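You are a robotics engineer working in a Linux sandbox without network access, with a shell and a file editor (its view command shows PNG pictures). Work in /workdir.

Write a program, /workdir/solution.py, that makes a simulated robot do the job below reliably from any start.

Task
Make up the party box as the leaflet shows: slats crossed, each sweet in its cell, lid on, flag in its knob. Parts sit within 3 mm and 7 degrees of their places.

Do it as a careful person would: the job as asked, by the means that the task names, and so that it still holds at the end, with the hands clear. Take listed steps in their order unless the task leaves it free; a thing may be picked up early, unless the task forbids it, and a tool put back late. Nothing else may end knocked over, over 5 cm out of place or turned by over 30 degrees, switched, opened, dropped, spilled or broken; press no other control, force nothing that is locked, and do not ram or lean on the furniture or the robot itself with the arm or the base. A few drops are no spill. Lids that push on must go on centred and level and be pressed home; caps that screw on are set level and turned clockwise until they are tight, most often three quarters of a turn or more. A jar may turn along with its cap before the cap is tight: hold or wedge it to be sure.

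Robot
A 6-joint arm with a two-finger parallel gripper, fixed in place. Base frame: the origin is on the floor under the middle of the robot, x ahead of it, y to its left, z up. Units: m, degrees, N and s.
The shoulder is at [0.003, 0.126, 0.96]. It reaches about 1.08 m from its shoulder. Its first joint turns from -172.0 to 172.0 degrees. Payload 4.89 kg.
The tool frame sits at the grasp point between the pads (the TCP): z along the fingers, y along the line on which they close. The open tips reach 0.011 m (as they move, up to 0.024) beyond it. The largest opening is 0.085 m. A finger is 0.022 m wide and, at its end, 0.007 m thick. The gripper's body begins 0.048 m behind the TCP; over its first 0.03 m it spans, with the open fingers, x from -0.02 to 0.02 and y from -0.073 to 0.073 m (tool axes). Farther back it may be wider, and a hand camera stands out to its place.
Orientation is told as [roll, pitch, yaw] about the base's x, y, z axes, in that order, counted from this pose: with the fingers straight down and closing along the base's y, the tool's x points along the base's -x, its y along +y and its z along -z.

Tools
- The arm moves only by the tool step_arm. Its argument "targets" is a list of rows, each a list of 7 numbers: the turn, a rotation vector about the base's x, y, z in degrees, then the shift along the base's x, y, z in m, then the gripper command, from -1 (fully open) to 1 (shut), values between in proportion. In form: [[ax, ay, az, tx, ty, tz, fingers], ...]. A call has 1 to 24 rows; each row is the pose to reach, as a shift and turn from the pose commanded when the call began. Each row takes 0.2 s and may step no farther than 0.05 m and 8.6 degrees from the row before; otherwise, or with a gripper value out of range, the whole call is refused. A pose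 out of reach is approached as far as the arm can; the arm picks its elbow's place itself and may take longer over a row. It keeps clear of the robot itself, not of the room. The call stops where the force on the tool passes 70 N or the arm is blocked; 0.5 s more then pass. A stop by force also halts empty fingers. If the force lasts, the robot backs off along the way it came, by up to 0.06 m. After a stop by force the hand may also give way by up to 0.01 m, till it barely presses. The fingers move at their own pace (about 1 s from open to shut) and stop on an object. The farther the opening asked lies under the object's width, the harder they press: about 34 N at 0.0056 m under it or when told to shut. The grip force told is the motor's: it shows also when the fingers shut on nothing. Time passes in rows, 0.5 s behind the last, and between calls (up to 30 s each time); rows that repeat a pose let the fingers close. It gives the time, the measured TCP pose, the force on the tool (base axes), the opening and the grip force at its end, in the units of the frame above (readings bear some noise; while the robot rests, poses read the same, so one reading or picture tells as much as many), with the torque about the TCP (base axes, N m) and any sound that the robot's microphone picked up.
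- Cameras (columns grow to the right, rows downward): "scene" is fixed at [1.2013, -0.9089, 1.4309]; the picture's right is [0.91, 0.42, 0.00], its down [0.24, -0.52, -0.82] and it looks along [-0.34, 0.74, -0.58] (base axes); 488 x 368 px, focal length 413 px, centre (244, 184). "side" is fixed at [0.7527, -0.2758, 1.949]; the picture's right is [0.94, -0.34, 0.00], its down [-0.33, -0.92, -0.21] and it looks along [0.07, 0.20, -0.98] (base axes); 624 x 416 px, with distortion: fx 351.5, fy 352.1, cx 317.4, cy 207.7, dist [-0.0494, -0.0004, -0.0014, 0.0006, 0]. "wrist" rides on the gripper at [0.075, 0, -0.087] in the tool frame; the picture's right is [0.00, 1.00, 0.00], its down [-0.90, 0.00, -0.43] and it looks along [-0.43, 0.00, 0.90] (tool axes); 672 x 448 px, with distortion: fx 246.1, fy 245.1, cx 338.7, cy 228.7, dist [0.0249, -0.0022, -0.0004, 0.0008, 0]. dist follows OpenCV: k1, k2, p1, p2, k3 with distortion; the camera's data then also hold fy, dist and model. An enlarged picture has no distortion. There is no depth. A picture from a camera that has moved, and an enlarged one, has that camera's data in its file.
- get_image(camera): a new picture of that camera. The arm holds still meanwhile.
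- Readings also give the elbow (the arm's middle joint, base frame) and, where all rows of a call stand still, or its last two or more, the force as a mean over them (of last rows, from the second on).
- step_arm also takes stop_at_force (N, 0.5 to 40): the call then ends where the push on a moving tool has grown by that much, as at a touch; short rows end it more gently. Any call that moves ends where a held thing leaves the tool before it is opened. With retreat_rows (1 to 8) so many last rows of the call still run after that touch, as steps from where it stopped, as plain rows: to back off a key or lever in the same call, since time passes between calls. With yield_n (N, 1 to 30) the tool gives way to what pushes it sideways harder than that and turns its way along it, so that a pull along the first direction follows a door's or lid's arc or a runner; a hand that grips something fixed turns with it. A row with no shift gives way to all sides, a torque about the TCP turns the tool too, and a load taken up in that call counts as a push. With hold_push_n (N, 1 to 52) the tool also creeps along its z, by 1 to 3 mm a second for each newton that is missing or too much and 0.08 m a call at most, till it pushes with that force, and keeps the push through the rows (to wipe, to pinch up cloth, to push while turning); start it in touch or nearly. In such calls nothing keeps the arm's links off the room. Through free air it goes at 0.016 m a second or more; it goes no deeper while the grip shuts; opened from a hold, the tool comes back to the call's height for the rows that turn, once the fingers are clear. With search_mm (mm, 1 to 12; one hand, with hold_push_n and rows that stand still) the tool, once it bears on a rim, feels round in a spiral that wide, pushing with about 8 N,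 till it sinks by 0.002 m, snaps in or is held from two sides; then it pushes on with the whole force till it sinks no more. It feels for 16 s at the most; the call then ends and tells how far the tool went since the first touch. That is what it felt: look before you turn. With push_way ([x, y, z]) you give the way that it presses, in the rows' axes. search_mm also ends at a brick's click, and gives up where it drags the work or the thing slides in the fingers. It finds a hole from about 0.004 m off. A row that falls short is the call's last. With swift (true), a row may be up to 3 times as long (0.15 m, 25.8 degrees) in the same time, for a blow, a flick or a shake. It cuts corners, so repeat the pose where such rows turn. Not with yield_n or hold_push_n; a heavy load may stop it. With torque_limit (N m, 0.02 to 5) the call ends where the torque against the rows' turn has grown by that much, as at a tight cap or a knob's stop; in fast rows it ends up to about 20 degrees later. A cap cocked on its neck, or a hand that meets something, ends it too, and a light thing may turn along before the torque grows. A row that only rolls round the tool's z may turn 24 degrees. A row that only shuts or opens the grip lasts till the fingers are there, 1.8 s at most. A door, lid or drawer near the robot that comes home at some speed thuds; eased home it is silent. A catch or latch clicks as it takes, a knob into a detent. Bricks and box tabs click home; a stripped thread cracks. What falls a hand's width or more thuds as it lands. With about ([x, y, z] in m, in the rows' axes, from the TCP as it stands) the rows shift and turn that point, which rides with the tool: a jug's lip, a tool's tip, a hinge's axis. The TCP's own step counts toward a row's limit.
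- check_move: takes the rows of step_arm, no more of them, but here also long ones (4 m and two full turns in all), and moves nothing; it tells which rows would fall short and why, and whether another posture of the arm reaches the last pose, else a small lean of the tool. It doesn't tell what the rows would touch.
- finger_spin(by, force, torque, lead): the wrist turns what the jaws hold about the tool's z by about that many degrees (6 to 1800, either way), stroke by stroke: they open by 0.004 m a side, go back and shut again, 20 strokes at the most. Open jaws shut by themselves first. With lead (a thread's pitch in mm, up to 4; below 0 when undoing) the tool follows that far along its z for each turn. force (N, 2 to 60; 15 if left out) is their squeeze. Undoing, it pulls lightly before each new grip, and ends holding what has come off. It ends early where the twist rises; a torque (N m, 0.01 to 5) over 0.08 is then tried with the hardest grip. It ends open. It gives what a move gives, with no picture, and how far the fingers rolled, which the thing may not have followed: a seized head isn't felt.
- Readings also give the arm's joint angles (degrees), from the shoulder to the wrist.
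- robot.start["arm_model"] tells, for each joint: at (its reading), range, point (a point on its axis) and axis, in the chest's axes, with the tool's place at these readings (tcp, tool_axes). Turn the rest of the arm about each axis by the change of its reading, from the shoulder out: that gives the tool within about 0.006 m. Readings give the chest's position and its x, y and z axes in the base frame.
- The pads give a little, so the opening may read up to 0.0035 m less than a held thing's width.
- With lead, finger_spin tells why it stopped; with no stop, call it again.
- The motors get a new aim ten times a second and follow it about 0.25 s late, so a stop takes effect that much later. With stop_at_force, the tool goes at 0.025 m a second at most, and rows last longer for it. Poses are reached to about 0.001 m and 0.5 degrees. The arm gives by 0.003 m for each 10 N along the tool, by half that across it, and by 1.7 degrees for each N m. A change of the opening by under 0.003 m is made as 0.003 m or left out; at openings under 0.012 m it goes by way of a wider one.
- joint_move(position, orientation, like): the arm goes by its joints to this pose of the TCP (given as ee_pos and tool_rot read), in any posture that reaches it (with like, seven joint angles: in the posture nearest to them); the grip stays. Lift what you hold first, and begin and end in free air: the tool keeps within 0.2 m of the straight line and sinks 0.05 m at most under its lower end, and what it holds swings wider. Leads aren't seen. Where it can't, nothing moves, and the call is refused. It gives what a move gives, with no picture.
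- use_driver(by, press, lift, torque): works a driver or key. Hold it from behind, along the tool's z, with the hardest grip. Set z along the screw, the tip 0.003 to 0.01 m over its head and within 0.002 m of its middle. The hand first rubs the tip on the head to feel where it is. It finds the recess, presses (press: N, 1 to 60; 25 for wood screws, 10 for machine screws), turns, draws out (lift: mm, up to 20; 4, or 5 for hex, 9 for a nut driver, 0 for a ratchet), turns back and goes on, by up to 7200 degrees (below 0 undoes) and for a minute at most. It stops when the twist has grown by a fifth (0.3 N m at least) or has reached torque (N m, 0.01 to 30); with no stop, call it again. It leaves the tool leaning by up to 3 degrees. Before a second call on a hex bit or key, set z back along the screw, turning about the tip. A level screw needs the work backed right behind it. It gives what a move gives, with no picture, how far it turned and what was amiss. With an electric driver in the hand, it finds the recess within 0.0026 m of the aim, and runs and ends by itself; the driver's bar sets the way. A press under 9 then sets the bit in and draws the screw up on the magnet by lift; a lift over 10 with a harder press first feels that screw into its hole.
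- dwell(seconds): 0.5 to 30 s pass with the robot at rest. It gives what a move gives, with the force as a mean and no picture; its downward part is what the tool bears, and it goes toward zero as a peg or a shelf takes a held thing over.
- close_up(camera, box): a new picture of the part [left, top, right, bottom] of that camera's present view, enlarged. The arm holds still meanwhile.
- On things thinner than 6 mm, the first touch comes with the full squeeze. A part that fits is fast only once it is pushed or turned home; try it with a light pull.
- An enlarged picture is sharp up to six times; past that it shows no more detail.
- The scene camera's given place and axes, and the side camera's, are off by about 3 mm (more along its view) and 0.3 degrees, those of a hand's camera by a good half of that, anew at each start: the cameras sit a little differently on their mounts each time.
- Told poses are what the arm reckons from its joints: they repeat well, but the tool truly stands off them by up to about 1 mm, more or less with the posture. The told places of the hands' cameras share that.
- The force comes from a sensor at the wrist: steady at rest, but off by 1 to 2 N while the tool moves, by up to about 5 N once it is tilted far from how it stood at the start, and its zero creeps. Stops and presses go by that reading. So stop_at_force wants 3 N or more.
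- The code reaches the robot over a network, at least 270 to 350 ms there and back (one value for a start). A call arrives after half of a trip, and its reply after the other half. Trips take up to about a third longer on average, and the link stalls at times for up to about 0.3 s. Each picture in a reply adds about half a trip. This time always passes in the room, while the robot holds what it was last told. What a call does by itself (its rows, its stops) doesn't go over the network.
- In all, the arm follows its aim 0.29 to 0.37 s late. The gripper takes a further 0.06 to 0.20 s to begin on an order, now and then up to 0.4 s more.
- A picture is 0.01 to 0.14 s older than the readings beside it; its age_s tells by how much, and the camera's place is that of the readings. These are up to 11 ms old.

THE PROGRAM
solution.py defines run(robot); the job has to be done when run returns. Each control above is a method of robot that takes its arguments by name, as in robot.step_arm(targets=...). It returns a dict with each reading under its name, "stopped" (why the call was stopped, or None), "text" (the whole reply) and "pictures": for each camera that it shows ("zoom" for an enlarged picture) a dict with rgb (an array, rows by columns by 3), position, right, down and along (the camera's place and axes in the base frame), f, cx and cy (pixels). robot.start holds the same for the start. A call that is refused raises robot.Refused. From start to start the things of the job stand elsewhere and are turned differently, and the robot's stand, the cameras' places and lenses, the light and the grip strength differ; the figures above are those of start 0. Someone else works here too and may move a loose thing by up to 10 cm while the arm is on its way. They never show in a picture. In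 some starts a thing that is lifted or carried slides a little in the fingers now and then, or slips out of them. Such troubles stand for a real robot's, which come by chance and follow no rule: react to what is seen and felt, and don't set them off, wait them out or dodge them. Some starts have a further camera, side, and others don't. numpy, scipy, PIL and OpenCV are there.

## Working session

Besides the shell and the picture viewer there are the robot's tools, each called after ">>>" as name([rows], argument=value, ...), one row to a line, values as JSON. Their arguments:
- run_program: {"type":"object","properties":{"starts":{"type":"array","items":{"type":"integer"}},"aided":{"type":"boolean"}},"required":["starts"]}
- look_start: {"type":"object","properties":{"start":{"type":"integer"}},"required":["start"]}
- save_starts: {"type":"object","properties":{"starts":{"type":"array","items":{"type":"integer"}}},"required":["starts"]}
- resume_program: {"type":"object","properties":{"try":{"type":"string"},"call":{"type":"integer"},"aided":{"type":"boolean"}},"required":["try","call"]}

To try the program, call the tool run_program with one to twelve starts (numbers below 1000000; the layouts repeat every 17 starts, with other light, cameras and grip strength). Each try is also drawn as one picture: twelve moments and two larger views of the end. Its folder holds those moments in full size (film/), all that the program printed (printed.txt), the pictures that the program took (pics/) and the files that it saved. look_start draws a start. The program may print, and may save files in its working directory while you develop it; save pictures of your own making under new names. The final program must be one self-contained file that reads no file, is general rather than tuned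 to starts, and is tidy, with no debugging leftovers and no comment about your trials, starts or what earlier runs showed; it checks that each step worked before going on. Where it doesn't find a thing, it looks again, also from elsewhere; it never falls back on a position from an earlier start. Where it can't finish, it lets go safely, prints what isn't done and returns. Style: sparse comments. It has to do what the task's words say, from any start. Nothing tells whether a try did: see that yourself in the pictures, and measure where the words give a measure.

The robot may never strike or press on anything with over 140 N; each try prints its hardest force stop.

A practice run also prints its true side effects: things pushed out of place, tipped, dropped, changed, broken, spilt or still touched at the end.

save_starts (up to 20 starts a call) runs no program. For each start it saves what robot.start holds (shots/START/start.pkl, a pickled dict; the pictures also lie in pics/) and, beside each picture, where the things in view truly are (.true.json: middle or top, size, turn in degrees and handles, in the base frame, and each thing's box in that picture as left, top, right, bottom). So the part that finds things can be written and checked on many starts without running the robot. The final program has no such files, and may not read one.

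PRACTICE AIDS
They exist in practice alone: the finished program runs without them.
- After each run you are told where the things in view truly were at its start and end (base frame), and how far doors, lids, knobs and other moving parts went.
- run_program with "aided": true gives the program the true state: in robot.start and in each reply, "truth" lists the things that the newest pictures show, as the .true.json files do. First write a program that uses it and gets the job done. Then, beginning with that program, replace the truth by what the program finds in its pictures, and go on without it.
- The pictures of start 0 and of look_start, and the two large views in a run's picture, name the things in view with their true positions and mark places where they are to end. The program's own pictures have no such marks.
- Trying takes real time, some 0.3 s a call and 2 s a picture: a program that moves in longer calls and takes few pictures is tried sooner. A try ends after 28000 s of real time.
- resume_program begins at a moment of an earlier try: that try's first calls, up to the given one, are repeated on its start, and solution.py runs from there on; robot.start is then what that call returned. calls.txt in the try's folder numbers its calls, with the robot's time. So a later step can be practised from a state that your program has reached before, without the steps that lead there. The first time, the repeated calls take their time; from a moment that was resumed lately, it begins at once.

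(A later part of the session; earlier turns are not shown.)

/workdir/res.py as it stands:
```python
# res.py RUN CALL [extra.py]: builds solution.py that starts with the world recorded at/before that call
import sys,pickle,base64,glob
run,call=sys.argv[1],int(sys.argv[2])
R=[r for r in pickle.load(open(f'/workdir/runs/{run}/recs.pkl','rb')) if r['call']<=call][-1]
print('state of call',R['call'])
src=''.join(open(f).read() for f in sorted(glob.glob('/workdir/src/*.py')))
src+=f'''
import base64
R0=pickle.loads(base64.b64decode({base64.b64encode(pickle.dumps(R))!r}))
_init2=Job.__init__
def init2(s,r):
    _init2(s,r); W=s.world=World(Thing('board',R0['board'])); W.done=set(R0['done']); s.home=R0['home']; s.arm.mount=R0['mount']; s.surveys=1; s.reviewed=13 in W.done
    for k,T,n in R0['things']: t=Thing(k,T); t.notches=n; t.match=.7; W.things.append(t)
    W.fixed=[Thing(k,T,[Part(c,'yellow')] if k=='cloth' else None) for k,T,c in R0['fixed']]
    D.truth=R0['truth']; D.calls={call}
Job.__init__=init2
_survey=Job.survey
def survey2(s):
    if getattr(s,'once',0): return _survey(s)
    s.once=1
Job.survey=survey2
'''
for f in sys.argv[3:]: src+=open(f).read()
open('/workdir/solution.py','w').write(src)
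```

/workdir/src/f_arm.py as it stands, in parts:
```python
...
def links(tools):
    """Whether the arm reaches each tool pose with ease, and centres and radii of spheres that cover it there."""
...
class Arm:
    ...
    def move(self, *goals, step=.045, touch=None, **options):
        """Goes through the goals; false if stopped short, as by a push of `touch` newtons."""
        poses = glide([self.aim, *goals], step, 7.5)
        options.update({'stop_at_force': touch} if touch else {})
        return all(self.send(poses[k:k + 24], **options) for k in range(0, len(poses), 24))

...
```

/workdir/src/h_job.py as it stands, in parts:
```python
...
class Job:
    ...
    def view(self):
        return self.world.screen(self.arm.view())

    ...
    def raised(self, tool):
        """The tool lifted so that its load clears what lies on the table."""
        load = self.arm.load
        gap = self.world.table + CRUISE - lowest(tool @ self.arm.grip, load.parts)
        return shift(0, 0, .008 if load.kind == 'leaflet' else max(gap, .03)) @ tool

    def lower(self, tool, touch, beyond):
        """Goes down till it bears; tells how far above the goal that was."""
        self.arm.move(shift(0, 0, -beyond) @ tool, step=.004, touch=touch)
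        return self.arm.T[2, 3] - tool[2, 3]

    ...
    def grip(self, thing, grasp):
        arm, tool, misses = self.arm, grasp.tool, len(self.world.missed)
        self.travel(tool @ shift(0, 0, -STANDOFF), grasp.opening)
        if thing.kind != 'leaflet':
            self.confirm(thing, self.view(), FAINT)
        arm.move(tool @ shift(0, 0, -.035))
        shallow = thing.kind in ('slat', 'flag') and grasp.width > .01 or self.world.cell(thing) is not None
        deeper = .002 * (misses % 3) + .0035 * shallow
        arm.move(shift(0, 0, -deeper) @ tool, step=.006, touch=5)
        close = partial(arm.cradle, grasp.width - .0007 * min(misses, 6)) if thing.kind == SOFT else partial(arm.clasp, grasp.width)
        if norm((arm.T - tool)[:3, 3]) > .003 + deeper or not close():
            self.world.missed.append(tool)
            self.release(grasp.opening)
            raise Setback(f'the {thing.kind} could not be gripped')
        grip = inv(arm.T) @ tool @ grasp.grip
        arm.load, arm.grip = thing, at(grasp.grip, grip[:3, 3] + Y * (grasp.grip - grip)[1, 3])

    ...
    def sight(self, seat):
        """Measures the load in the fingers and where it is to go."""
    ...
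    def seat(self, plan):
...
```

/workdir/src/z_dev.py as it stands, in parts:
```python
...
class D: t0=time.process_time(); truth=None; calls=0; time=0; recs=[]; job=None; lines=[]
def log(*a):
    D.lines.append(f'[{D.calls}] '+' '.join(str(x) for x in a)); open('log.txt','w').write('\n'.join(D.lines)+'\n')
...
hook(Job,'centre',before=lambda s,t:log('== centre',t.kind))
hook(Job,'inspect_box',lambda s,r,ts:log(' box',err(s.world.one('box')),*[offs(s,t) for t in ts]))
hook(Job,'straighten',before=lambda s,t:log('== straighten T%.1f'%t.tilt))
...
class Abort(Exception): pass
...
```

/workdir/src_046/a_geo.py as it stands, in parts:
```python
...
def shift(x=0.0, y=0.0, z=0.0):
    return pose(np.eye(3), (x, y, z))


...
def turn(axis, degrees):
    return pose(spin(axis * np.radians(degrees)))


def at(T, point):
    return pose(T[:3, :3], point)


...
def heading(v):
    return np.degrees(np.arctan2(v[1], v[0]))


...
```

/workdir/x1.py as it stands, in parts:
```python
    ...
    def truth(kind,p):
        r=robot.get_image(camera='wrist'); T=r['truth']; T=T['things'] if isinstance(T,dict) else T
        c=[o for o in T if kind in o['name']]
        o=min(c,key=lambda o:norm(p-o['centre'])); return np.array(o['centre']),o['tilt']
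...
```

```bash
cd /workdir; awk -F'[][]' '$2>=50 && $2<=90 || $2>=300 && $2<=317 || $2>=484 && $2<=501 || $2>=717 && $2<=733|| $2>=845 && $2<=863' runs/052_start47/log.txt | grep -v fing | cut -c1-150;  awk -F'[][]' '$2>=50 && $2<=90' runs/049_start47/log.txt | grep "sight\|lower" | cut -c1-150
```

```text
[51]  insp slat e0.0,0.3,1.2 y0.1 t0/0 m0.84 n2.1
[51] == slat [0.86  0.215 0.765] T0 -> 0 [ 0.953 -0.08   0.77 ] yaw 0,-90 tilt -0,0 w0.003 c1.0 t=174
[56]  pick slat e0.0,0.3,1.2 y0.1 t0/0 m0.84 w 0.0028 38.5
[59]  sight slat e0.1,-0.2,-0.1 y0.1 t0/0 m0.84 d [-0.4  0.   0.8] -0.4 box e0.2,0.2,0.9 y0.1 t0/0 m0.88
[62]  lower -0.1 [-1.5, 0.4, 6.5]
[68]  box box e0.5,0.1,0.2 y-0.1 t0/0 m0.88 slat e0.5,-1.0,-0.3 y-0.1 t0/0 m0.84 off0:0.0,0.0,0.0 TRUE -0.0,1.0,0.5
[73]  insp slat e0.2,0.3,0.6 y0.1 t0/0 m0.84 n3.5
[73] == slat [0.86  0.255 0.765] T0 -> 1 [ 0.898 -0.081  0.77 ] yaw 0,90 tilt -0,0 w0.003 c1.1 t=230
[78]  pick slat e0.2,0.3,0.6 y0.1 t0/0 m0.84 w 0.0028 38.2
[81]  sight slat e-0.4,0.8,0.1 y-0.3 t0/1 m0.84 d [-0.2  0.   0.2] -0.4 box e0.5,0.1,0.2 y-0.1 t0/0 m0.88
[84]  lower 13.4 [-2.2, 1.6, 1.1]
[87]  sight slat e0.3,0.4,1.3 y0.2 t1/9 m0.84 d [ 0.9 -0.  -1.7] 0.9 box m0.88
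[88]  lower 4.8 [0.9, 0.7, -0.1]
[90] SETBACK in carry_out the slat does not go in []
[300]  insp slat e0.2,-0.5,1.3 y-0.2 t16/14 m0.79 n3.1
[300] == slat [ 0.718 -0.428  0.753] T16 -> 1 [ 0.897 -0.076  0.77 ] yaw -90,-91 tilt -0,0 w0.003 c0.9 t=1000
[305]  pick slat e0.2,-0.5,1.3 y-0.2 t16/14 m0.79 w 0.0028 38.6
[308]  sight slat e0.4,0.0,1.7 y0.1 t0/0 m0.79 d [-0.2  0.   0.5] -0.6 box e0.0,0.0,0.8 y0.1 t0/0 m0.88
[311]  lower 14.0 [-0.4, -0.4, 2.6]
[314]  sight slat e-0.2,-1.2,4.0 y-0.0 t1/9 m0.79 d [ 0.6  0.  -2.6] 1.0 box m0.88
[315] FORCE [-2.4, 2.9, 9.6] [0.7186, -0.4276, 0.7772]
[315]  lower 1.9 [-2.4, 2.9, 9.6]
[317] SETBACK in carry_out the slat does not go in []
[484]  box box e0.3,-0.3,0.5 y-0.1 t0/0 m0.88 slat e0.7,0.6,1.2 y-0.1 t0/0 m0.86 off1:-46.6,22.8,27.2 TRUE -47.0,22.0,26.5 slat e0.3,-0.2,-0.0 y-0.1 t
[484] == slat [ 0.849 -0.059  0.797] T0 -> 0 [ 0.951 -0.082  0.77 ] yaw -106,-90 tilt 0,0 w0.003 c0.4 t=1596
[489]  pick slat e0.7,0.6,1.2 y-0.1 t0/0 m0.86 w 0.0028 38.5
[492]  sight slat e0.4,0.1,0.7 y0.3 t1/0 m0.86 d [-0.7 -0.   0.8] -0.7 box e0.3,-0.3,0.5 y-0.1 t0/0 m0.88
[495]  lower 12.6 [-2.0, 0.0, 1.0]
[498]  sight slat e-0.1,-0.2,1.1 y0.5 t1/9 m0.86 d [ 0.9 -0.  -1.3] 0.7 box m0.88
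[499]  lower 5.8 [-1.2, -0.3, 0.0]
[501] SETBACK in carry_out the slat does not go in []
[717]  box box e0.1,0.5,0.4 y-0.4 t0/0 m0.88 slat e0.1,-0.3,0.5 y0.1 t91/92 m0.89 off2:-1.1,31.2,10.6 TRUE -1.0,32.0,10.5 slat e-0.9,1.3,-0.1 y-0.4 t0
[717] == slat [ 0.921 -0.023  0.78 ] T91 -> None [ 0.718 -0.068  0.757] yaw -101,-90 tilt -14,0 w0.024 c12.4 t=2330
[722]  pick slat e0.1,-0.3,0.5 y0.1 t91/92 m0.89 w 0.0239 28.7
[725]  sight slat e0.4,-0.5,-0.7 y0.3 t40/41 m0.89 d [-0.3  0.1  2.1] 0.2 box m0.88
[726]  lower -0.1 [-2.8, -0.9, -0.2]
[733] SETBACK in inspect the slat is not where it was ['slat e11.3,-2.0,13.3 y3.0 t20/90 m0.25']
[845]  insp slat e-0.2,0.7,2.2 y0.4 t90/90 m0.90 n4.4
[845] == slat [ 0.693 -0.07   0.743] T90 -> None [ 0.718 -0.038  0.757] yaw 82,-90 tilt 0,0 w0.024 c13.8 t=2769
[851]  pick slat e-0.2,0.7,2.2 y0.4 t90/90 m0.90 w 0.0239 27.9
[855]  sight slat e0.7,-0.3,-0.7 y0.1 t40/40 m0.90 d [-0.1  0.1  2.2] 0.2 box m0.88
[856]  lower 0.3 [-2.4, -2.1, 0.2]
[863] SETBACK in inspect the slat is not where it was ['slat e-88.8,11.7,-19.8 y-84.9 t40/91 m0.00']
[50]  lower 0.9 [-3.7, -0.5, 5.6]
[86]  sight slat e0.4,0.7,0.1 y0.3 t0/0 m0.70 d [-0.4 -0.   0.6] 0.5 box e0.2,0.2,0.6 y0.5 t0/0 m0.86
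[89]  lower 0.5 [-2.0, 0.6, 7.4]
```

```bash
cd /workdir; for f in runs/0[3-5]*/log.txt; do n=$(grep -c "slat does not go in" $f); m=$(grep -c "== slat.*-> [0-3] " $f); [ $m -gt 0 ] && echo -n "$(echo $f | cut -d/ -f2 | sed 's/_start/s/'):$n/$m "; done; echo; sed -n '80,86p' runs/052_start47/calls.txt; cat > tx.py <<'E'
def toe(s,tool):
    A=s.arm; slat = tool @ A.grip; ways=[]
    for t in (-tool[:3, 0], tool[:3, 0]):
        frame = at(turn(Z, heading(slat[:3, 0] * np.sign(slat[:3, 0] @ t))), slat[:3, 3])
        ways.append(np.array([frame @ shift(x, 0, z) @ turn(Y, pitch) @ inv(frame) @ tool for x, z, pitch in (
            (-.003, .036, 4), (-.003, .028, 4), (.002, .028, 4), (.002, .028, 4), (.0015, .022, 0), (.001, .015, 0), (.001, 0, 0))]))
    log('reach',[links(w)[0].sum() for w in ways]); way = max(ways, key=lambda way: links(way)[0].sum())
    for k,T in enumerate(way[:-1]):
        if k==3: continue
        A.move(T,step=.004); A.view()
        TT=D.truth['things'] if isinstance(D.truth,dict) else D.truth
        log(k,((A.T-T)[:3,3]*1000).round(1),D.last['ft_force'],[(o['name'][-4:],o['centre'],o['yaw'],o.get('tilt')) for o in TT if 'box' in o['name'] or 'slat' in o['name'] and .77<o['centre'][2]+.0001 and o['centre'][0]<.93])
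    raise Abort()
Job.toe_in=toe
_adv=Job.advance
E
python res.py 052_start47 68 tx.py
```

```text
032s0:0/3 032s10:0/4 032s12:0/5 032s3:0/4 034s0:0/4 034s1:0/4 034s13:0/4 034s2:0/5 034s5:0/5 034s6:0/4 035s1:0/9 035s13:0/5 035s5:0/4 035s6:0/5 035s7:0/5 035s8:0/4 048s38:0/4 048s43:0/4 048s45:0/4 048s48:0/5 048s49:0/4 048s50:0/4 049s35:0/4 049s36:0/4 049s39:0/4 049s40:0/4 049s46:0/5 049s47:1/5 052s36:0/8 052s47:3/11 
80 248.6 s step_arm
81 249.0 s get_image
82 251.4 s step_arm
83 255.2 s step_arm
84 256.9 s step_arm
85 258.9 s step_arm
86 263.1 s step_arm
state of call 68
```

>>> resume_program(try="052_start47", call=68, aided=true)

```text
start 47: the program ran to its end; ended at 254 s after 16 calls; force stops 0; side effects: sweets slat1 is still touched; picture: runs/053_start47/film.png
truly, at the start (base frame, m): divider slat middle [0.86, 0.215, 0.764], turned -180.0 degrees; divider slat middle [0.86, 0.255, 0.764], turned -180.0 degrees; divider slat middle [0.86, 0.295, 0.764], turned -180.0 degrees; divider slat middle [0.86, 0.335, 0.764], turned -180.0 degrees; chocolate sweet middle [1.047, 0.089, 0.769], turned 86.0 degrees; chocolate sweet middle [0.92, 0.145, 0.769], turned 90.0 degrees; chocolate sweet middle [0.786, -0.001, 0.769], turned 46.0 degrees; chocolate sweet middle [1.094, -0.216, 0.756], turned -89.0 degrees; coconut sweet middle [0.981, 0.082, 0.769], turned -89.0 degrees; coconut sweet middle [0.784, 0.087, 0.769], turned -79.0 degrees; peanut fudge middle [0.899, 0.058, 0.768], turned 2.0 degrees; peanut fudge middle [0.749, 0.171, 0.768], turned -94.0 degrees; strawberry sweet middle [0.788, 0.396, 0.757], turned -29.0 degrees; window lid middle [0.878, -0.418, 0.785], turned -78.0 degrees; little flag middle [0.81,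 -0.242, 0.794], turned 90.0 degrees; sweets leaflet middle [0.606, -0.092, 0.873], turned 90.0 degrees
truly, at the end (base frame, m): divider slat middle [0.953, -0.08, 0.77], turned 90.0 degrees; divider slat middle [0.897, -0.076, 0.806], turned 90.0 degrees; divider slat middle [0.86, 0.295, 0.764], turned 180.0 degrees; divider slat middle [0.86, 0.335, 0.764], turned 180.0 degrees; chocolate sweet middle [1.047, 0.089, 0.769], turned 86.0 degrees; chocolate sweet middle [0.92, 0.145, 0.769], turned 90.0 degrees; chocolate sweet middle [0.786, -0.001, 0.769], turned 46.0 degrees; chocolate sweet middle [1.094, -0.216, 0.756], turned -89.0 degrees; coconut sweet middle [0.981, 0.082, 0.769], turned -89.0 degrees; coconut sweet middle [0.784, 0.087, 0.769], turned -79.0 degrees; peanut fudge middle [0.899, 0.058, 0.768], turned 2.0 degrees; peanut fudge middle [0.749, 0.171, 0.768], turned -94.0 degrees; strawberry sweet middle [0.788, 0.396, 0.757], turned -29.0 degrees; window lid middle [0.878, -0.418, 0.785], turned -78.0 degrees; little flag middle [0.81, -0.242, 0.794], turned 90.0 degrees; sweets box middle [0.925, -0.081, 0.768], turned 90.0 degrees
```

```bash
cd /workdir; grep -v "^   " runs/053_start47/log.txt | cut -c1-200; grep -B6 "slat does not go in" runs/049_start47/log.txt | cut -c1-150
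```

```text
[73]  insp slat e0.1,0.3,0.7 y0.1 t0/0 m0.87 n3.5
[73] == slat [0.86  0.255 0.765] T0 -> 1 [ 0.897 -0.08   0.77 ] yaw 0,-90 tilt -0,0 w0.003 c0.9 t=230
[78]  fing 0.0000 0.0028 38.8
[78]  pick slat e0.1,0.3,0.7 y0.1 t0/0 m0.87 w 0.0028 38.8
[81]  sight slat e-0.1,0.0,0.6 y0.0 t1/0 m0.87 d [-0.2 -0.   0.4] -0.6 box e0.2,1.2,0.9 y0.1 t0/0 m0.70
[82] reach [np.int64(7), np.int64(7)]
[84] Traceback (most recent call last):
  File "solution.py", line 1863, in run
  File "solution.py", line 1751, in run
  File "solution.py", line 1734, in work
  File "solution.py", line 1799, in g
  File "solution.py", line 1724, in advance
  File "solution.py", line 1799, in g
  File "solution.py", line 1799, in g
  File "solution.py", line 1621, in carry_out
  File "solution.py", line 1535, in seat
  File "solution.py", line 1519, in insert
  File "solution.py", line 1892, in toe
KeyError: 'ft_force'

[84] END [0] t 253.7 cpu 3
[40]  fing 0.0000 0.0028 38.3
[40]  pick slat e-0.3,0.3,1.0 y0.0 t0/0 m0.84 w 0.0028 38.3
[43]  sight slat e-0.2,-0.0,0.1 y0.1 t1/0 m0.62 d [-0.5 -0.   0.9] -0.5 box e0.2,0.2,0.5 y0.1 t0/0 m0.86
[46]  lower 12.4 [0.6, -0.7, 0.7]
[49]  sight slat e-0.1,0.0,0.6 y-0.2 t2/9 m0.65 d [ 0.7 -0.  -1.6] 1.3 box m0.86
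[50]  lower 0.9 [-3.7, -0.5, 5.6]
[52] SETBACK in carry_out the slat does not go in []
```

```bash
cd /workdir; cat > tx.py <<'E'
def tell(k,T):
    A=D.job.arm; F=D.last['ft_force']; A.view()
    TT=D.truth['things'] if isinstance(D.truth,dict) else D.truth
    log(k,((A.T-T)[:3,3]*1000).round(1),F,'want',(T@A.grip)[:3,3].round(4),[(o['name'][-4:],o['centre'],o['yaw'],o.get('tilt')) for o in TT if 'box' in o['name'] or 'slat' in o['name'] and o['centre'][1]<0 and o['centre'][0]<.93])
def toe(s,tool):
    A=s.arm; slat = tool @ A.grip; ways=[]
    for t in (-tool[:3, 0], tool[:3, 0]):
        frame = at(turn(Z, heading(slat[:3, 0] * np.sign(slat[:3, 0] @ t))), slat[:3, 3])
        ways.append(np.array([frame @ shift(x, 0, z) @ turn(Y, pitch) @ inv(frame) @ tool for x, z, pitch in (
            (-.003, .036, 4), (-.003, .028, 4), (.002, .028, 4), (.002, .028, 4), (.0015, .022, 0), (.001, .015, 0), (.001, 0, 0))]))
    way = max(ways, key=lambda way: links(way)[0].sum())
    for rep in range(3):
        if rep==0:
            for k,T in enumerate(way[:-1]):
                if k!=3: A.move(T,step=.004); tell(k,T)
        else:
            A.move(*way[:-1],step=.004); tell('all',way[-2])
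        r=s.lower(way[-1],8,.004); tell('low',way[-1])
        A.move(s.raised(tool),step=.004); s.sight(1); tool=s.world.seat(1)@at(inv(s.world.seat(1))@slat,(0,0,0))@inv(A.grip)
    raise Abort()
Job.toe_in=toe
E
python res.py 052_start47 68 tx.py
```

```text
state of call 68
```

>>> resume_program(try="052_start47", call=68, aided=true)

```text
start 47: the program ran to its end; ended at 445 s after 100 calls; force stops 0; side effects: sweets slat1 is still touched; picture: runs/054_start47/film.png
truly, at the start (base frame, m): divider slat middle [0.86, 0.215, 0.764], turned -180.0 degrees; divider slat middle [0.86, 0.255, 0.764], turned -180.0 degrees; divider slat middle [0.86, 0.295, 0.764], turned -180.0 degrees; divider slat middle [0.86, 0.335, 0.764], turned -180.0 degrees; chocolate sweet middle [1.047, 0.089, 0.769], turned 86.0 degrees; chocolate sweet middle [0.92, 0.145, 0.769], turned 90.0 degrees; chocolate sweet middle [0.786, -0.001, 0.769], turned 46.0 degrees; chocolate sweet middle [1.094, -0.216, 0.756], turned -89.0 degrees; coconut sweet middle [0.981, 0.082, 0.769], turned -89.0 degrees; coconut sweet middle [0.784, 0.087, 0.769], turned -79.0 degrees; peanut fudge middle [0.899, 0.058, 0.768], turned 2.0 degrees; peanut fudge middle [0.749, 0.171, 0.768], turned -94.0 degrees; strawberry sweet middle [0.788, 0.396, 0.757], turned -29.0 degrees; window lid middle [0.878, -0.418, 0.785], turned -78.0 degrees; little flag middle [0.81, -0.242, 0.794], turned 90.0 degrees; sweets leaflet middle [0.606, -0.092, 0.873], turned 90.0 degrees
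truly, at the end (base frame, m): divider slat middle [0.953, -0.085, 0.77], turned 90.0 degrees; divider slat middle [0.896, -0.084, 0.819], turned 91.0 degrees; divider slat middle [0.86, 0.295, 0.764], turned 180.0 degrees; divider slat middle [0.86, 0.335, 0.764], turned 180.0 degrees; chocolate sweet middle [1.047, 0.089, 0.769], turned 86.0 degrees; chocolate sweet middle [0.92, 0.145, 0.769], turned 90.0 degrees; chocolate sweet middle [0.786, -0.001, 0.769], turned 46.0 degrees; chocolate sweet middle [1.094, -0.216, 0.756], turned -89.0 degrees; coconut sweet middle [0.981, 0.082, 0.769], turned -89.0 degrees; coconut sweet middle [0.784, 0.087, 0.769], turned -79.0 degrees; peanut fudge middle [0.899, 0.058, 0.768], turned 2.0 degrees; peanut fudge middle [0.749, 0.171, 0.768], turned -94.0 degrees; strawberry sweet middle [0.788, 0.396, 0.757], turned -29.0 degrees; window lid middle [0.878, -0.418, 0.785], turned -78.0 degrees; little flag middle [0.81, -0.243, 0.794], turned 90.0 degrees; sweets box middle [0.925, -0.085, 0.768], turned 91.0 degrees
```

```bash
cd /workdir; grep -v "^  " runs/054_start47/log.txt | sed "s/('slat', /S/; s/(' box', /B/; s/, / /g" | cut -c1-170 | head -24
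```

```text
[73]  insp slat e-0.1,0.4,0.6 y0.1 t0/0 m0.88 n3.5
[73] == slat [0.86  0.255 0.765] T0 -> 1 [ 0.897 -0.08   0.77 ] yaw 0,-90 tilt 0,0 w0.003 c0.9 t=230
[78]  fing 0.0000 0.0028 38.6
[78]  pick slat e-0.1,0.4,0.6 y0.1 t0/0 m0.88 w 0.0028 38.6
[81]  sight slat e0.3,0.2,1.8 y0.3 t1/0 m0.88 d [-0.7  0.   1.5] -0.5 box e0.2,1.2,0.9 y0.1 t0/0 m0.70
[84] 0 [ 0.2 -0.1 -0. ] [-0.5 0.1 0.3] want [ 0.8972 -0.0768  0.8064] [S[0.898 -0.076 0.804] 90.0 5) B[0.925 -0.081 0.768] 90.0 0)]
[86] 1 [ 0.4 -0.2  0.4] [-0.3 0.0 0.6] want [ 0.8972 -0.0768  0.7984] [S[0.898 -0.076 0.797] 90.0 5) B[0.925 -0.081 0.768] 90.0 0)]
[88] 2 [-0.2  0.6 -0. ] [0.6 1.9 0.3] want [ 0.8972 -0.0818  0.7984] [S[0.897 -0.081 0.796] 90.0 5) B[0.925 -0.084 0.768] 90.0 0)]
[90] 4 [ 0.6 -1.   2.4] [-0.1 1.5 4.6] want [ 0.8972 -0.0813  0.7924] [S[0.898 -0.081 0.793] 90.0 2) B[0.924 -0.085 0.768] 90.0 0)]
[92] 5 [ 0.2 -1.3  0.6] [-0.7 -3.4 5.7] want [ 0.8972 -0.0808  0.7854] [S[0.897 -0.081 0.784] 90.0 8) B[0.924 -0.085 0.768] 90.0 0)]
[93]  lower 13.9 [0.4 -0.6 1.7]
[94] low [-0.5 -0.5 13.9] [0.4 -0.6 1.7] want [ 0.8972 -0.0808  0.7704] [S[0.897 -0.08 0.783] 90.0 9) B[0.925 -0.085 0.768] 90.0 0)]
[96]  sight slat e-0.2,-0.9,3.6 y0.6 t0/10 m0.88 d [ 1.   0.  -2.2] 0.3 box e0.2,5.2,0.9 y0.1 t0/0 m0.70
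[98] all [-0.2  0.5  0.1] [-0.7 0.3 0.8] want [ 0.8972 -0.0798  0.7876] [S[0.897 -0.079 0.784] 90.0 10) B[0.925 -0.085 0.768] 90.0 0)]
[99]  lower 14.2 [-0.2 -0.4 0.4]
[100] low [ 0.   0.6 14.2] [-0.2 -0.4 0.4] want [ 0.8972 -0.0798  0.7726] [S[0.897 -0.079 0.783] 90.0 9) B[0.925 -0.085 0.768] 90.0 0)]
[102] SETBACK in sight the box has moved []
[104]  sight slat e-0.3,0.1,4.8 y-0.2 t1/9 m0.88 d [ 0.1 -0.  -0.5] 1.1 box m0.70
[105]  lower 3.2 [-0.6 0.6 1.4]
[123] survey 17 leaf 0.51 | box 0.70 | lid 0.51 | flag 0.65 | slat 0.80 | slat 0.79 | slat 0.77 | slat 0.73 | choc 0.70 | choc 0.65 | choc 0.64 T110 | choc 0.61 | coco 0.
[128]  box box e-0.4,0.5,0.8 y0.6 t0/0 m0.70 slat e-0.4,-0.2,0.3 y0.6 t0/0 m0.86 off0:0.0,0.0,0.0 TRUE -0.0,1.0,0.5
[133]  insp slat e-1.0,0.1,1.4 y0.0 t0/0 m0.85 n1.7
[133] == slat [0.86  0.255 0.765] T0 -> 1 [ 0.897 -0.085  0.77 ] yaw 0,-89 tilt -0,0 w0.003 c1.3 t=383
[138]  fing 0.0000 0.0028 39.0
```

```bash
cd /workdir && wc -l src/*.py && cat mk.sh && ls
```

```text
   83 src/a_geo.py
  158 src/b_models.py
  153 src/c_view.py
  142 src/d_fit.py
  346 src/e_world.py
  108 src/f_arm.py
  304 src/g_plan.py
  469 src/h_job.py
  102 src/z_dev.py
 1865 total
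#!/bin/bash
cd /workdir; if [ "$1" = final ]; then cat src/[a-y]_*.py > solution.py; else cat src/*.py > solution.py; fi; python -m py_compile solution.py && wc -l solution.py
__pycache__
base.py
bench.py
dv.py
e1.py
e2.py
e3.py
e4.py
e5.py
e6.py
e7.py
e8.py
ed.py
fixes.pkl
g1.py
g2.py
g3.py
g4.py
geo.py
kin.py
lg.sh
logh.py
m1.png
mk.sh
mont.py
p1.py
p2.py
p3.py
p4.py
pics
res.py
runs
rv.py
s1.txt
s2.txt
shots
sim.py
solution.py
src
src_018
src_046
start0
stress.sh
t1.py
t10.py
t10b.py
t11.py
t12.py
t13.py
t14.py
t15.py
t16.py
t17.py
t18.py
t19.py
t2.py
t20.py
t21.py
t22.py
t23.py
t24.py
t25.py
t26.py
t27.py
t28.py
t29.py
t3.py
t30.py
t31.py
t32.py
t33.py
t4.py
t5.py
t6.py
t7.py
t8.py
t9.py
tl.sh
tort.py
tt.sh
tx.py
v
vis.py
wrap.py
x.tmp
x1.py
x2.py
x3.py
x4.py
x5.py
```

```bash
cd /workdir && cat src/h_job.py
```

```text
# ---------------------------------------------------------------- the job

STEPS = [(0, 1), (2, 3), (4, 5, 6, 7), (8, 9), (10, 11, 12), (LID,), (FLAG,)]
TOLERANCE = {'slat': .003, 'lid': .003, 'flag': .0025, **{kind: .0018 for kind in CELLS}}
PLAY = {'slat': (.001, .0002, .004, .3, 1.5, .2), 'lid': (.002, .0003, .004, 1, 3, 2), 'flag': (.001, .0003, .004, 1, 2, 1)}
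TRIES = {'slat': (0,), 'flag': (0, .0015, -.0015, .003, -.003)}
SURVEY = [(-.09, .33, .34, 0, 8), (-.09, 0, .34, 0, 8), (-.09, -.3, .34, 0, 8), (-.04, -.33, .31, 90, 0),
          (-.02, .08, .31, 90, 0), (0, .42, .31, -90, 0), (0, -.05, .31, -90, 0)]
ASIDES = [(-.03, -.49), (-.06, -.49), (-.03, -.42), (-.03, -.25)]


def fallen_first(things):
    """Slats that stand are left alone while another has fallen over."""
    return [t for t in things if t.kind == 'slat' and abs(t.tilt - 90) < 80] or things


class Job:
    def __init__(self, robot):
        self.robot, self.arm = robot, Arm(robot)
        self.world = self.home = None
        self.surveys, self.complete, self.reviewed = 0, True, False

    # Looking

    def view(self):
        return self.world.screen(self.arm.view())

    def confirm(self, thing, view, needed=PLAUSIBLE):
        seen = fit(copy(thing), [view], self.world.around(thing), (.003, .003, .0002, 0, 0, 2), reaches=(6, 3, 2))
        if seen.match < needed or norm(seen.p - thing.p) > .004:
            raise Setback(f'the {thing.kind} has moved')

    def look(self, things):
        views = []
        for _ in range(2):
            self.travel(viewpoint(self.world, things, self.arm.aim, views), WIDEST)
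            views.append(self.view())
        return views

    def measure(self, things, views):
        for thing in things:
            expected = copy(thing)
            if self.world.measure(thing, views).match < PLAUSIBLE:
                self.world.refuted.append(expected)
                raise Setback(f'the {thing.kind} is not where it was')
            thing.inspected = True

    def inspect(self, thing):
        if thing in self.world.boxed():
            return self.inspect_box([thing])
        self.measure([thing], self.look([thing]))

    def inspect_box(self, things):
        """Measures the box and these things in it from close by."""
        views = self.look(things + self.world.all('box'))
        self.world.track_box(views)
        self.measure(things, views)

    def find_board(self):
        for _ in range(3):
            board = find_board([View(self.robot.get_image(camera='scene')['pictures']['scene'])])
            board = board or find_board([self.arm.view()])
            if board:
                return board
            self.arm.move(at(hand(RNG.uniform(-30, 30), 15), (.55, RNG.uniform(-.3, .1), 1.12)))
        raise Setback('the board is not in sight')

    def survey(self):
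        """Finds everything from above; later surveys look from other places as well."""
        arm = self.arm
        if not self.world:
            arm.move(at(arm.aim, (*arm.aim[:2, 3], 1.12)))
            self.world = World(self.find_board())
        world, views = self.world, []
        for x, y, z, yaw, tilt in SURVEY:
            vary = RNG.uniform(-1, 1, 3) * (self.surveys > 0)
            tool = world.board.T @ shift(x + .04 * vary[0], y + .06 * vary[1], z) @ hand(yaw + 30 * vary[2], tilt)
            while not links(tool[None])[0][0]:
                tool = shift(*.02 * unit((BASE - tool[:3, 3]) * (1, 1, 0))) @ tool
            with suppress(Setback):
                self.travel(tool, WIDEST)
            views.append(arm.view())
        self.surveys += 1
        world.survey(views)
        if not world.one('box') or not world.one('leaflet'):
            world.things = []
            raise Setback('the box or the leaflet is not in sight')
        complete, self.complete = self.complete, len(world.things) == sum(COUNTS.values())
        if complete and not self.complete:
            raise Setback('not everything is in sight')
        if self.home is None:
            self.home = world.one('leaflet').T
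        if arm.mount is MOUNT:
            self.calibrate()
        self.inspect_box([t for t in world.boxed() if t.kind in ('lid', 'flag') or not world.covered()])

    def calibrate(self):
        """Finds the camera's mount from the fingers, seen against the box's floor, and then the board's height."""
        arm, world, box = self.arm, self.world, self.world.one('box')
        self.travel(viewpoint(world, [box], hand(0), []), WIDEST)
        view = arm.view()
        pads = view.project(apply(arm.T, np.array(list(product(both(.011), both(.052), (-.026, .014))))))
        middle, half = (pads.min(0) + pads.max(0)) / 2, .56 * np.ptp(pads[:, 0]) * view.size / view.size[0]
        mount, quality = calibrated(arm.view([int(v) for v in (*middle - half, *middle + half)]), arm.T)
        arm.mount = mount if quality > .5 else MOUNT.copy()
        views = self.look([box])
        if fit(box, views, world.things, (.005, .005, .005, 0, 0, 3), reaches=(12, 6, 4, 2, 2), blur=0).match > SURE:
            lift = shift(0, 0, box.p[2] - world.board.p[2])
            for thing in (world.board, *world.around(box)):
                thing.T = lift @ thing.T

    # Moving things

    def travel(self, tool, opening=None):
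        arm = self.arm
        load = arm.load and (arm.load, arm.grip)
        first, middle, second = route(self.world, arm.aim, tool, max(arm.width, opening or 0), load)
        arm.opening = opening or arm.opening
        if not arm.move(first, first, middle, second, second, tool) or norm((arm.T - tool)[:3, 3]) > .005:
            raise Setback('the arm did not get there')

    def raised(self, tool):
        """The tool lifted so that its load clears what lies on the table."""
        load = self.arm.load
        gap = self.world.table + CRUISE - lowest(tool @ self.arm.grip, load.parts)
        return shift(0, 0, .008 if load.kind == 'leaflet' else max(gap, .03)) @ tool

    def lower(self, tool, touch, beyond):
        """Goes down till it bears; tells how far above the goal that was."""
        self.arm.move(shift(0, 0, -beyond) @ tool, step=.004, touch=touch)
        return self.arm.T[2, 3] - tool[2, 3]

    def release(self, opening, pat=None):
        """Lets go and draws back; a pat between the fingertips first sets the thing straight."""
        arm = self.arm
        if arm.load:
            arm.load.T, arm.load = arm.T @ arm.grip, None
        for width in (opening, pat, opening) if pat else (opening,):
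            arm.fingers(width)
        arm.move(shift(0, 0, .015) @ arm.aim @ shift(0, 0, -.04), step=.012)

    def grip(self, thing, grasp):
        arm, tool, misses = self.arm, grasp.tool, len(self.world.missed)
        self.travel(tool @ shift(0, 0, -STANDOFF), grasp.opening)
        if thing.kind != 'leaflet':
            self.confirm(thing, self.view(), FAINT)
        arm.move(tool @ shift(0, 0, -.035))
        shallow = thing.kind in ('slat', 'flag') and grasp.width > .01 or self.world.cell(thing) is not None
        deeper = .002 * (misses % 3) + .0035 * shallow
        arm.move(shift(0, 0, -deeper) @ tool, step=.006, touch=5)
        close = partial(arm.cradle, grasp.width - .0007 * min(misses, 6)) if thing.kind == SOFT else partial(arm.clasp, grasp.width)
        if norm((arm.T - tool)[:3, 3]) > .003 + deeper or not close():
            self.world.missed.append(tool)
            self.release(grasp.opening)
            raise Setback(f'the {thing.kind} could not be gripped')
        grip = inv(arm.T) @ tool @ grasp.grip
        arm.load, arm.grip = thing, at(grasp.grip, grip[:3, 3] + Y * (grasp.grip - grip)[1, 3])

    def lift(self):
        """Raises the load; a picture has to tell whether a soft one came along."""
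        arm, thing = self.arm, self.arm.load
        arm.move(self.raised(arm.aim), step=.01)
        if thing.kind == SOFT and np.argmax(likeness(SOFT, np.array([arm.T @ arm.grip, thing.T]), [self.view()])):
            arm.load = None
            self.world.missed.append(thing.T @ inv(arm.grip))
            raise Setback(f'the {SOFT} stayed behind')
        self.world.refuted, self.world.missed = [], []

    def find_load(self, view):
        """Measures how the load sits in the fingers; it may have swung between the pads, and a lid may have spun."""
        arm, kind = self.arm, self.arm.load.kind
        swings = [turn(Y, degrees) @ arm.grip for degrees in (-12, 12, -24, 24)]
        spins = [arm.grip @ turn(Z, degrees) for degrees in range(9, 90, 9) if kind == 'lid']
        best = None
        for grip in [arm.grip] + spins + swings:
            seen = fit(Thing(kind, arm.T @ grip), [view], self.world.around(arm.load), PLAY[kind], arm.T)
            best = seen if best is None or seen.match > 1.1 * best.match else best
            if best.match > SURE:
                break
        if best.match < PLAUSIBLE - .08:
            raise Setback(f'the {kind} has slid in the fingers')
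        arm.grip = inv(arm.T) @ best.T

    def sight(self, seat):
        """Measures the load in the fingers and where it is to go."""
        arm, world, thing = self.arm, self.world, self.arm.load
        view = self.view()
        if thing.kind in PLAY:
            self.find_load(view)
        thing.T = arm.T @ arm.grip
        if seat == FLAG:
            if fit(world.one('lid'), [view], world.around(), (.002, .002, .0002, 0, 0, 1)).match < PLAUSIBLE:
                raise Setback('the lid is not where it was')
        elif seat is not None:
            self.confirm(world.one('box'), view, FAINT if seat == LID else PLAUSIBLE)

    def toe_in(self, tool):
        """Hooks one end of the slat into its groove and draws it against the wall; returns the tool's goal."""
        slat = tool @ self.arm.grip
        ways = []
        for toe in (-tool[:3, 0], tool[:3, 0]):
            frame = at(turn(Z, heading(slat[:3, 0] * np.sign(slat[:3, 0] @ toe))), slat[:3, 3])
            ways.append(np.array([frame @ shift(x, 0, z) @ turn(Y, pitch) @ inv(frame) @ tool for x, z, pitch in (
                (-.003, .036, 4), (-.003, .028, 4), (.002, .028, 4), (.002, .028, 4), (.0015, .022, 0), (.001, .015, 0), (.001, 0, 0))]))
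        way = max(ways, key=lambda way: links(way)[0].sum())
        self.arm.move(*way[:-1], step=.004)
        return way[-1]

    def plant(self, tool):
        """Lowers the flag into the knob, draws the lid a little one way with it and rests it on the hole's other side,
        where friction keeps it nearly upright."""
        arm, seat = self.arm, self.world.seat(FLAG)
        arm.move(shift(0, 0, .002) @ tool, step=.0015, touch=6)
        if arm.T[2, 3] - tool[2, 3] > .008:
            return False
        side = 1 if arm.load.nudges % 3 == 2 else -1
        arm.move(*(seat @ shift(x * side, 0, z) @ turn(Y, lean * side) @ inv(seat) @ tool for x, z, lean in (
            *[(-.0025, .0015, 0)] * 3, *[(-.0007, .0015, 1.3)] * 2, (-.0007, -.001, 1.3))), step=.001)
        return True

    def insert(self, tool, width):
        """Lowers the load into its seat; false if it bears too soon."""
        kind = self.arm.load.kind
        if kind == 'slat':
            return self.lower(self.toe_in(tool), 8, .004) < .006
        if kind == 'lid':
            return self.lower(tool, 12, .004) < .006
        if kind == 'flag':
            return self.plant(tool)
        return self.lower(above_cells(self.world, tool, width, -.005), 4, 0) < .009

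    def seat(self, plan):
        arm, world, kind, number = self.arm, self.world, plan.thing.kind, plan.goal.seat
        turned = at(inv(world.seat(number)) @ plan.goal.T, (0, 0, 0))
        for aside in TRIES.get(kind, (0, 0, 0)):
            self.travel(self.raised(world.seat(number) @ turned @ inv(arm.grip)))
            self.sight(number)
            tool = world.seat(number) @ turned @ inv(arm.grip)
            tool = shift(*aside * np.cross(Z, tool[:3, 1])) @ tool
            self.travel(self.raised(tool))
            if not self.insert(tool, plan.grasp.width):
                arm.move(self.raised(tool), step=.008)
            elif kind in CELLS:
                return self.release(max(plan.grasp.width, arm.width) + .003, pat=.03 if kind == SOFT else .026)
            else:
                return self.release(plan.grasp.opening)
        raise Setback(f'the {kind} does not go in')

    def set_down(self, T, grasp):
        arm, slat = self.arm, self.arm.load.kind == 'slat'
        self.travel(self.raised(T @ inv(arm.grip)))
        if arm.load.kind in PLAY:
            self.sight(None)
        if slat and grasp.width > .01:
            self.lower(T @ inv(arm.grip), 4, 0)
            self.release(.028)
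        else:
            self.lower(T @ inv(arm.grip), 10 if slat else 4, .002)
            self.release(grasp.opening)

    def prop_up(self, slat):
        """Pushes the foot of a slat that leans on the board's edge till it is nearly upright."""
        arm, edge = self.arm, leaning_edge(self.world, slat)
        tools = pushes(edge)
        behind = shift(*-.02 * edge[:3, 0]) @ tools
        gaps = np.minimum(access(self.world, tools, .06, [slat]), access(self.world, behind, .06, [slat]))
        slat.nudges += 1
        if gaps.max() > CLEAR:
            tool, behind = tools[np.argmax(gaps)], behind[np.argmax(gaps)]
            self.travel(shift(0, 0, STANDOFF) @ behind, .06)
            arm.move(behind, step=.008, touch=5)
            rise = shift(0, 0, np.clip(arm.T[2, 3] - behind[2, 3], 0, .01))
            arm.move(rise @ behind, rise @ tool, step=.002, touch=15)
            arm.move(rise @ behind, shift(0, 0, STANDOFF) @ behind, step=.008)
            slat.T = edge @ shift(-.002, 0, .012) @ turn(Y, 18 - angle(slat.T[:3, 2] * np.sign(slat.T[2, 2]), Z)) @ at(inv(edge) @ slat.T, (0, 0, 0))
            self.inspect(slat)

    def centre(self, sweet):
        """Eases a sweet to the middle of its cell with the fingertips."""
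        arm, world = self.arm, self.world
        width = {'fudge': .028, SOFT: .0235}.get(sweet.kind, .017)
        opening = .036 + 2 * norm((sweet.p - world.cell(sweet))[:2])
        tools = nudges(world, sweet, width)
        free = np.flatnonzero(access(world, tools, opening, [sweet]) > CLEAR)
        sweet.nudges += 1
        if len(free):
            self.travel(shift(0, 0, .03) @ tools[free[0]], opening)
            if self.lower(tools[free[0]], 4, 0) < .002:
                arm.fingers(width)
            self.release(opening)
            self.inspect_box([sweet])

    def drag(self, thing):
        """Draws a thing that cannot be gripped a little way with the fingertips."""
        arm = self.arm
        tool, move = drags(self.world, thing)
        self.travel(shift(0, 0, STANDOFF) @ tool, .012)
        arm.fingers(0)
        if abs(self.lower(tool, 3, .004)) < .005:
            arm.move(move @ arm.aim, step=.003, hold_push_n=3)
        arm.move(shift(0, 0, STANDOFF) @ arm.aim, step=.012)
        raise Setback(f'the {thing.kind} had to be drawn clear')

    def straighten(self, flag):
        """Takes hold of the flag where it leans in the knob and plants it anew."""
        flag.nudges += 1
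        plan = self.plan_for(flag, 'seat', {FLAG})
        if plan:
            self.grip(flag, plan.grasp)
            self.sight(None)
            self.plant(plan.goal.T @ inv(self.arm.grip))
            self.release(plan.grasp.opening)
            self.inspect(flag)

    def carry_out(self, plan):
        thing, grasp, goal = plan.thing, plan.grasp, plan.goal
        self.reviewed &= thing.kind in ('flag', 'leaflet')
        self.grip(thing, grasp)
        self.lift()
        thing.nudges = 0
        for other in self.world.things:
            other.inspected = False
        try:
            if goal.seat is None:
                self.set_down(goal.T, grasp)
            else:
                self.seat(plan)
                thing.T = at(thing.T, self.world.seat(goal.seat)[:3, 3])
        except Setback:
            if self.arm.load:
                self.set_down(grasp.tool @ grasp.grip, grasp)
            raise
        self.reviewed |= goal.seat == LID
        self.inspect(thing)

    # Deciding

    def take_stock(self):
        """Notes which seats are filled, the lid's only over contents seen to be right; returns the things in them."""
        world = self.world
        occupants = {number: world.occupant(number, TOLERANCE[kind], number in world.done) for number, (kind, _) in enumerate(SEATS)}
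        if not self.reviewed:
            occupants[LID] = None
        world.done = {number for number, thing in occupants.items() if thing}
        return list(occupants.values())

    def plan_for(self, thing, mode, seats):
        world, now = self.world, self.arm.aim
        if mode == 'seat':
            own = [number for number in seats if SEATS[number][0] == thing.kind]
            possible = own and (thing.kind not in CELLS or thing.tilt < 4) and (thing.kind != 'lid' or self.reviewed)
            return possible and best_plan(world, thing, partial(seat_goals, world, thing, own), now)
        if mode == 'upright':
            if thing.kind not in ('slat', *CELLS):
                return None
            spots = (leaning_sites if thing.kind == 'slat' else free_spots)(world, thing)
            return best_plan(world, thing, partial(upright_goals, thing, spots, min(seats) < 2), now)
        standing = thing.kind == 'slat' and abs(thing.tilt - 90) > 60
        goals = parking_goals(thing, [(0, thing.T @ turn(X, 35 * standing))], free_spots(world, thing))
        return best_plan(world, thing, lambda grasp: goals, now)

    def leaflet_plan(self, T):
        goal = Goal(0, at(T, (*T[:2, 3], self.world.table + .001)), None)
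        return best_plan(self.world, self.world.one('leaflet'), lambda grasp: [goal], self.arm.aim)

    def choose(self, things, seats):
        """The next move: straight to a seat if possible, else one that prepares for it; the leaflet makes way if it must."""
        leaflet = self.world.one('leaflet')
        here = leaflet.T
        places = [here] + [T for T in [self.home] + [self.home @ shift(*aside) for aside in ASIDES] if norm((T - here)[:3, 3]) > .02]
        for mode, place in product(('seat', 'upright', 'move'), places):
            if mode != 'seat':
                things = fallen_first(things)
            if mode == 'move' and any(thing.kind == 'slat' and not thing.inspected for thing in things):
                break
            leaflet.T, plans = at(place, (*place[:2, 3], here[2, 3])), []
            for thing in sorted(things, key=lambda t: not t.inspected):
                plan = self.plan_for(thing, mode, seats)
                plans += [plan] if plan else []
                if plan and (plan.cost < EASY or thing.inspected or place is not here):
                    break
            leaflet.T = here
            plan = min(plans, key=lambda plan: plan.cost, default=None)
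            plan = self.leaflet_plan(place) if plan and plan.thing.inspected and place is not here else plan
            if plan:
                return plan

    def restore_leaflet(self):
        for _ in range(3):
            leaflet = self.world and self.world.one('leaflet')
            if not leaflet or norm(leaflet.p - self.home[:3, 3]) < .02:
                return
            self.inspect(leaflet)
            plan = self.leaflet_plan(self.home)
            if plan:
                self.carry_out(plan)
        raise Setback('the leaflet is not back in its place')

    def advance(self):
        """Does the next thing that is needed; false once every seat is filled."""
        world = self.world
        seated = self.take_stock()
        seats = next((set(step) - world.done for step in STEPS if set(step) - world.done), None)
        if not seats:
            flag = seated[FLAG]
            leaning = norm(apply(inv(world.seat(FLAG)) @ flag.T, flag.middle)[:2]) > .002 + .00005 * flag.nudges and flag.nudges < 12
            if leaning:
                self.straighten(flag)
            return leaning
        strays = [t for t in world.boxed() if t not in seated]
        askew = [t for t in strays if world.cell(t) is not None and t.tilt < 30 and t.nudges < 4
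                 and norm((t.p - world.cell(t))[:2]) > .0015]
        loose = [t for t in world.things if t not in seated and t.kind in {SEATS[number][0] for number in seats}]
        aslant = [t for t in loose if t.kind == 'slat' and t.inspected and t.nudges < 3 and leaning_edge(world, t) is not None]
        if askew:
            self.centre(askew[0])
        elif aslant:
            self.prop_up(aslant[0])
        elif LID in seats and not (self.reviewed or strays):
            self.inspect_box(world.boxed())
            self.reviewed = True
        elif strays or loose:
            things = strays or loose
            plan = self.choose(things, seats)
            things = fallen_first(things) if all(t.inspected for t in things) else things
            thing = plan.thing if plan else min(things, key=lambda t: t.inspected)
            if not thing.inspected:
                self.inspect(thing)
            elif plan:
                self.carry_out(plan)
            else:
                self.drag(things[RNG.integers(len(things))])
        else:
            raise Setback(f'no {SEATS[min(seats)][0]} in sight')
        return True

    def work(self):
        self.survey()
        for _ in range(80):
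            if not self.advance():
                return self.restore_leaflet()
        raise Setback('it takes too many moves')

    def back_off(self):
        """Lets go of anything still held, once it bears, and rises."""
        arm = self.arm
        if arm.load:
            self.lower(shift(0, 0, -.3) @ arm.aim, 4, 0)
            self.release(arm.width + .015)
        arm.move(shift(0, 0, np.clip(1.1 - arm.aim[2, 3], 0, .05)) @ arm.aim, step=.015)


def run(robot):
    job = Job(robot)
    for _ in range(40):
        try:
            job.work()
            break
        except (Setback, robot.Refused) as trouble:
            print('Starting over from what is there:', trouble)
            job.back_off()
    else:
        with suppress(Setback, robot.Refused):
            job.restore_leaflet()
    job.back_off()
    missing = [kind for number, (kind, _) in enumerate(SEATS) if not job.world or number not in job.world.done]
    print('Not done: ' + ', '.join(missing) if missing else 'The party box is made up.')
```

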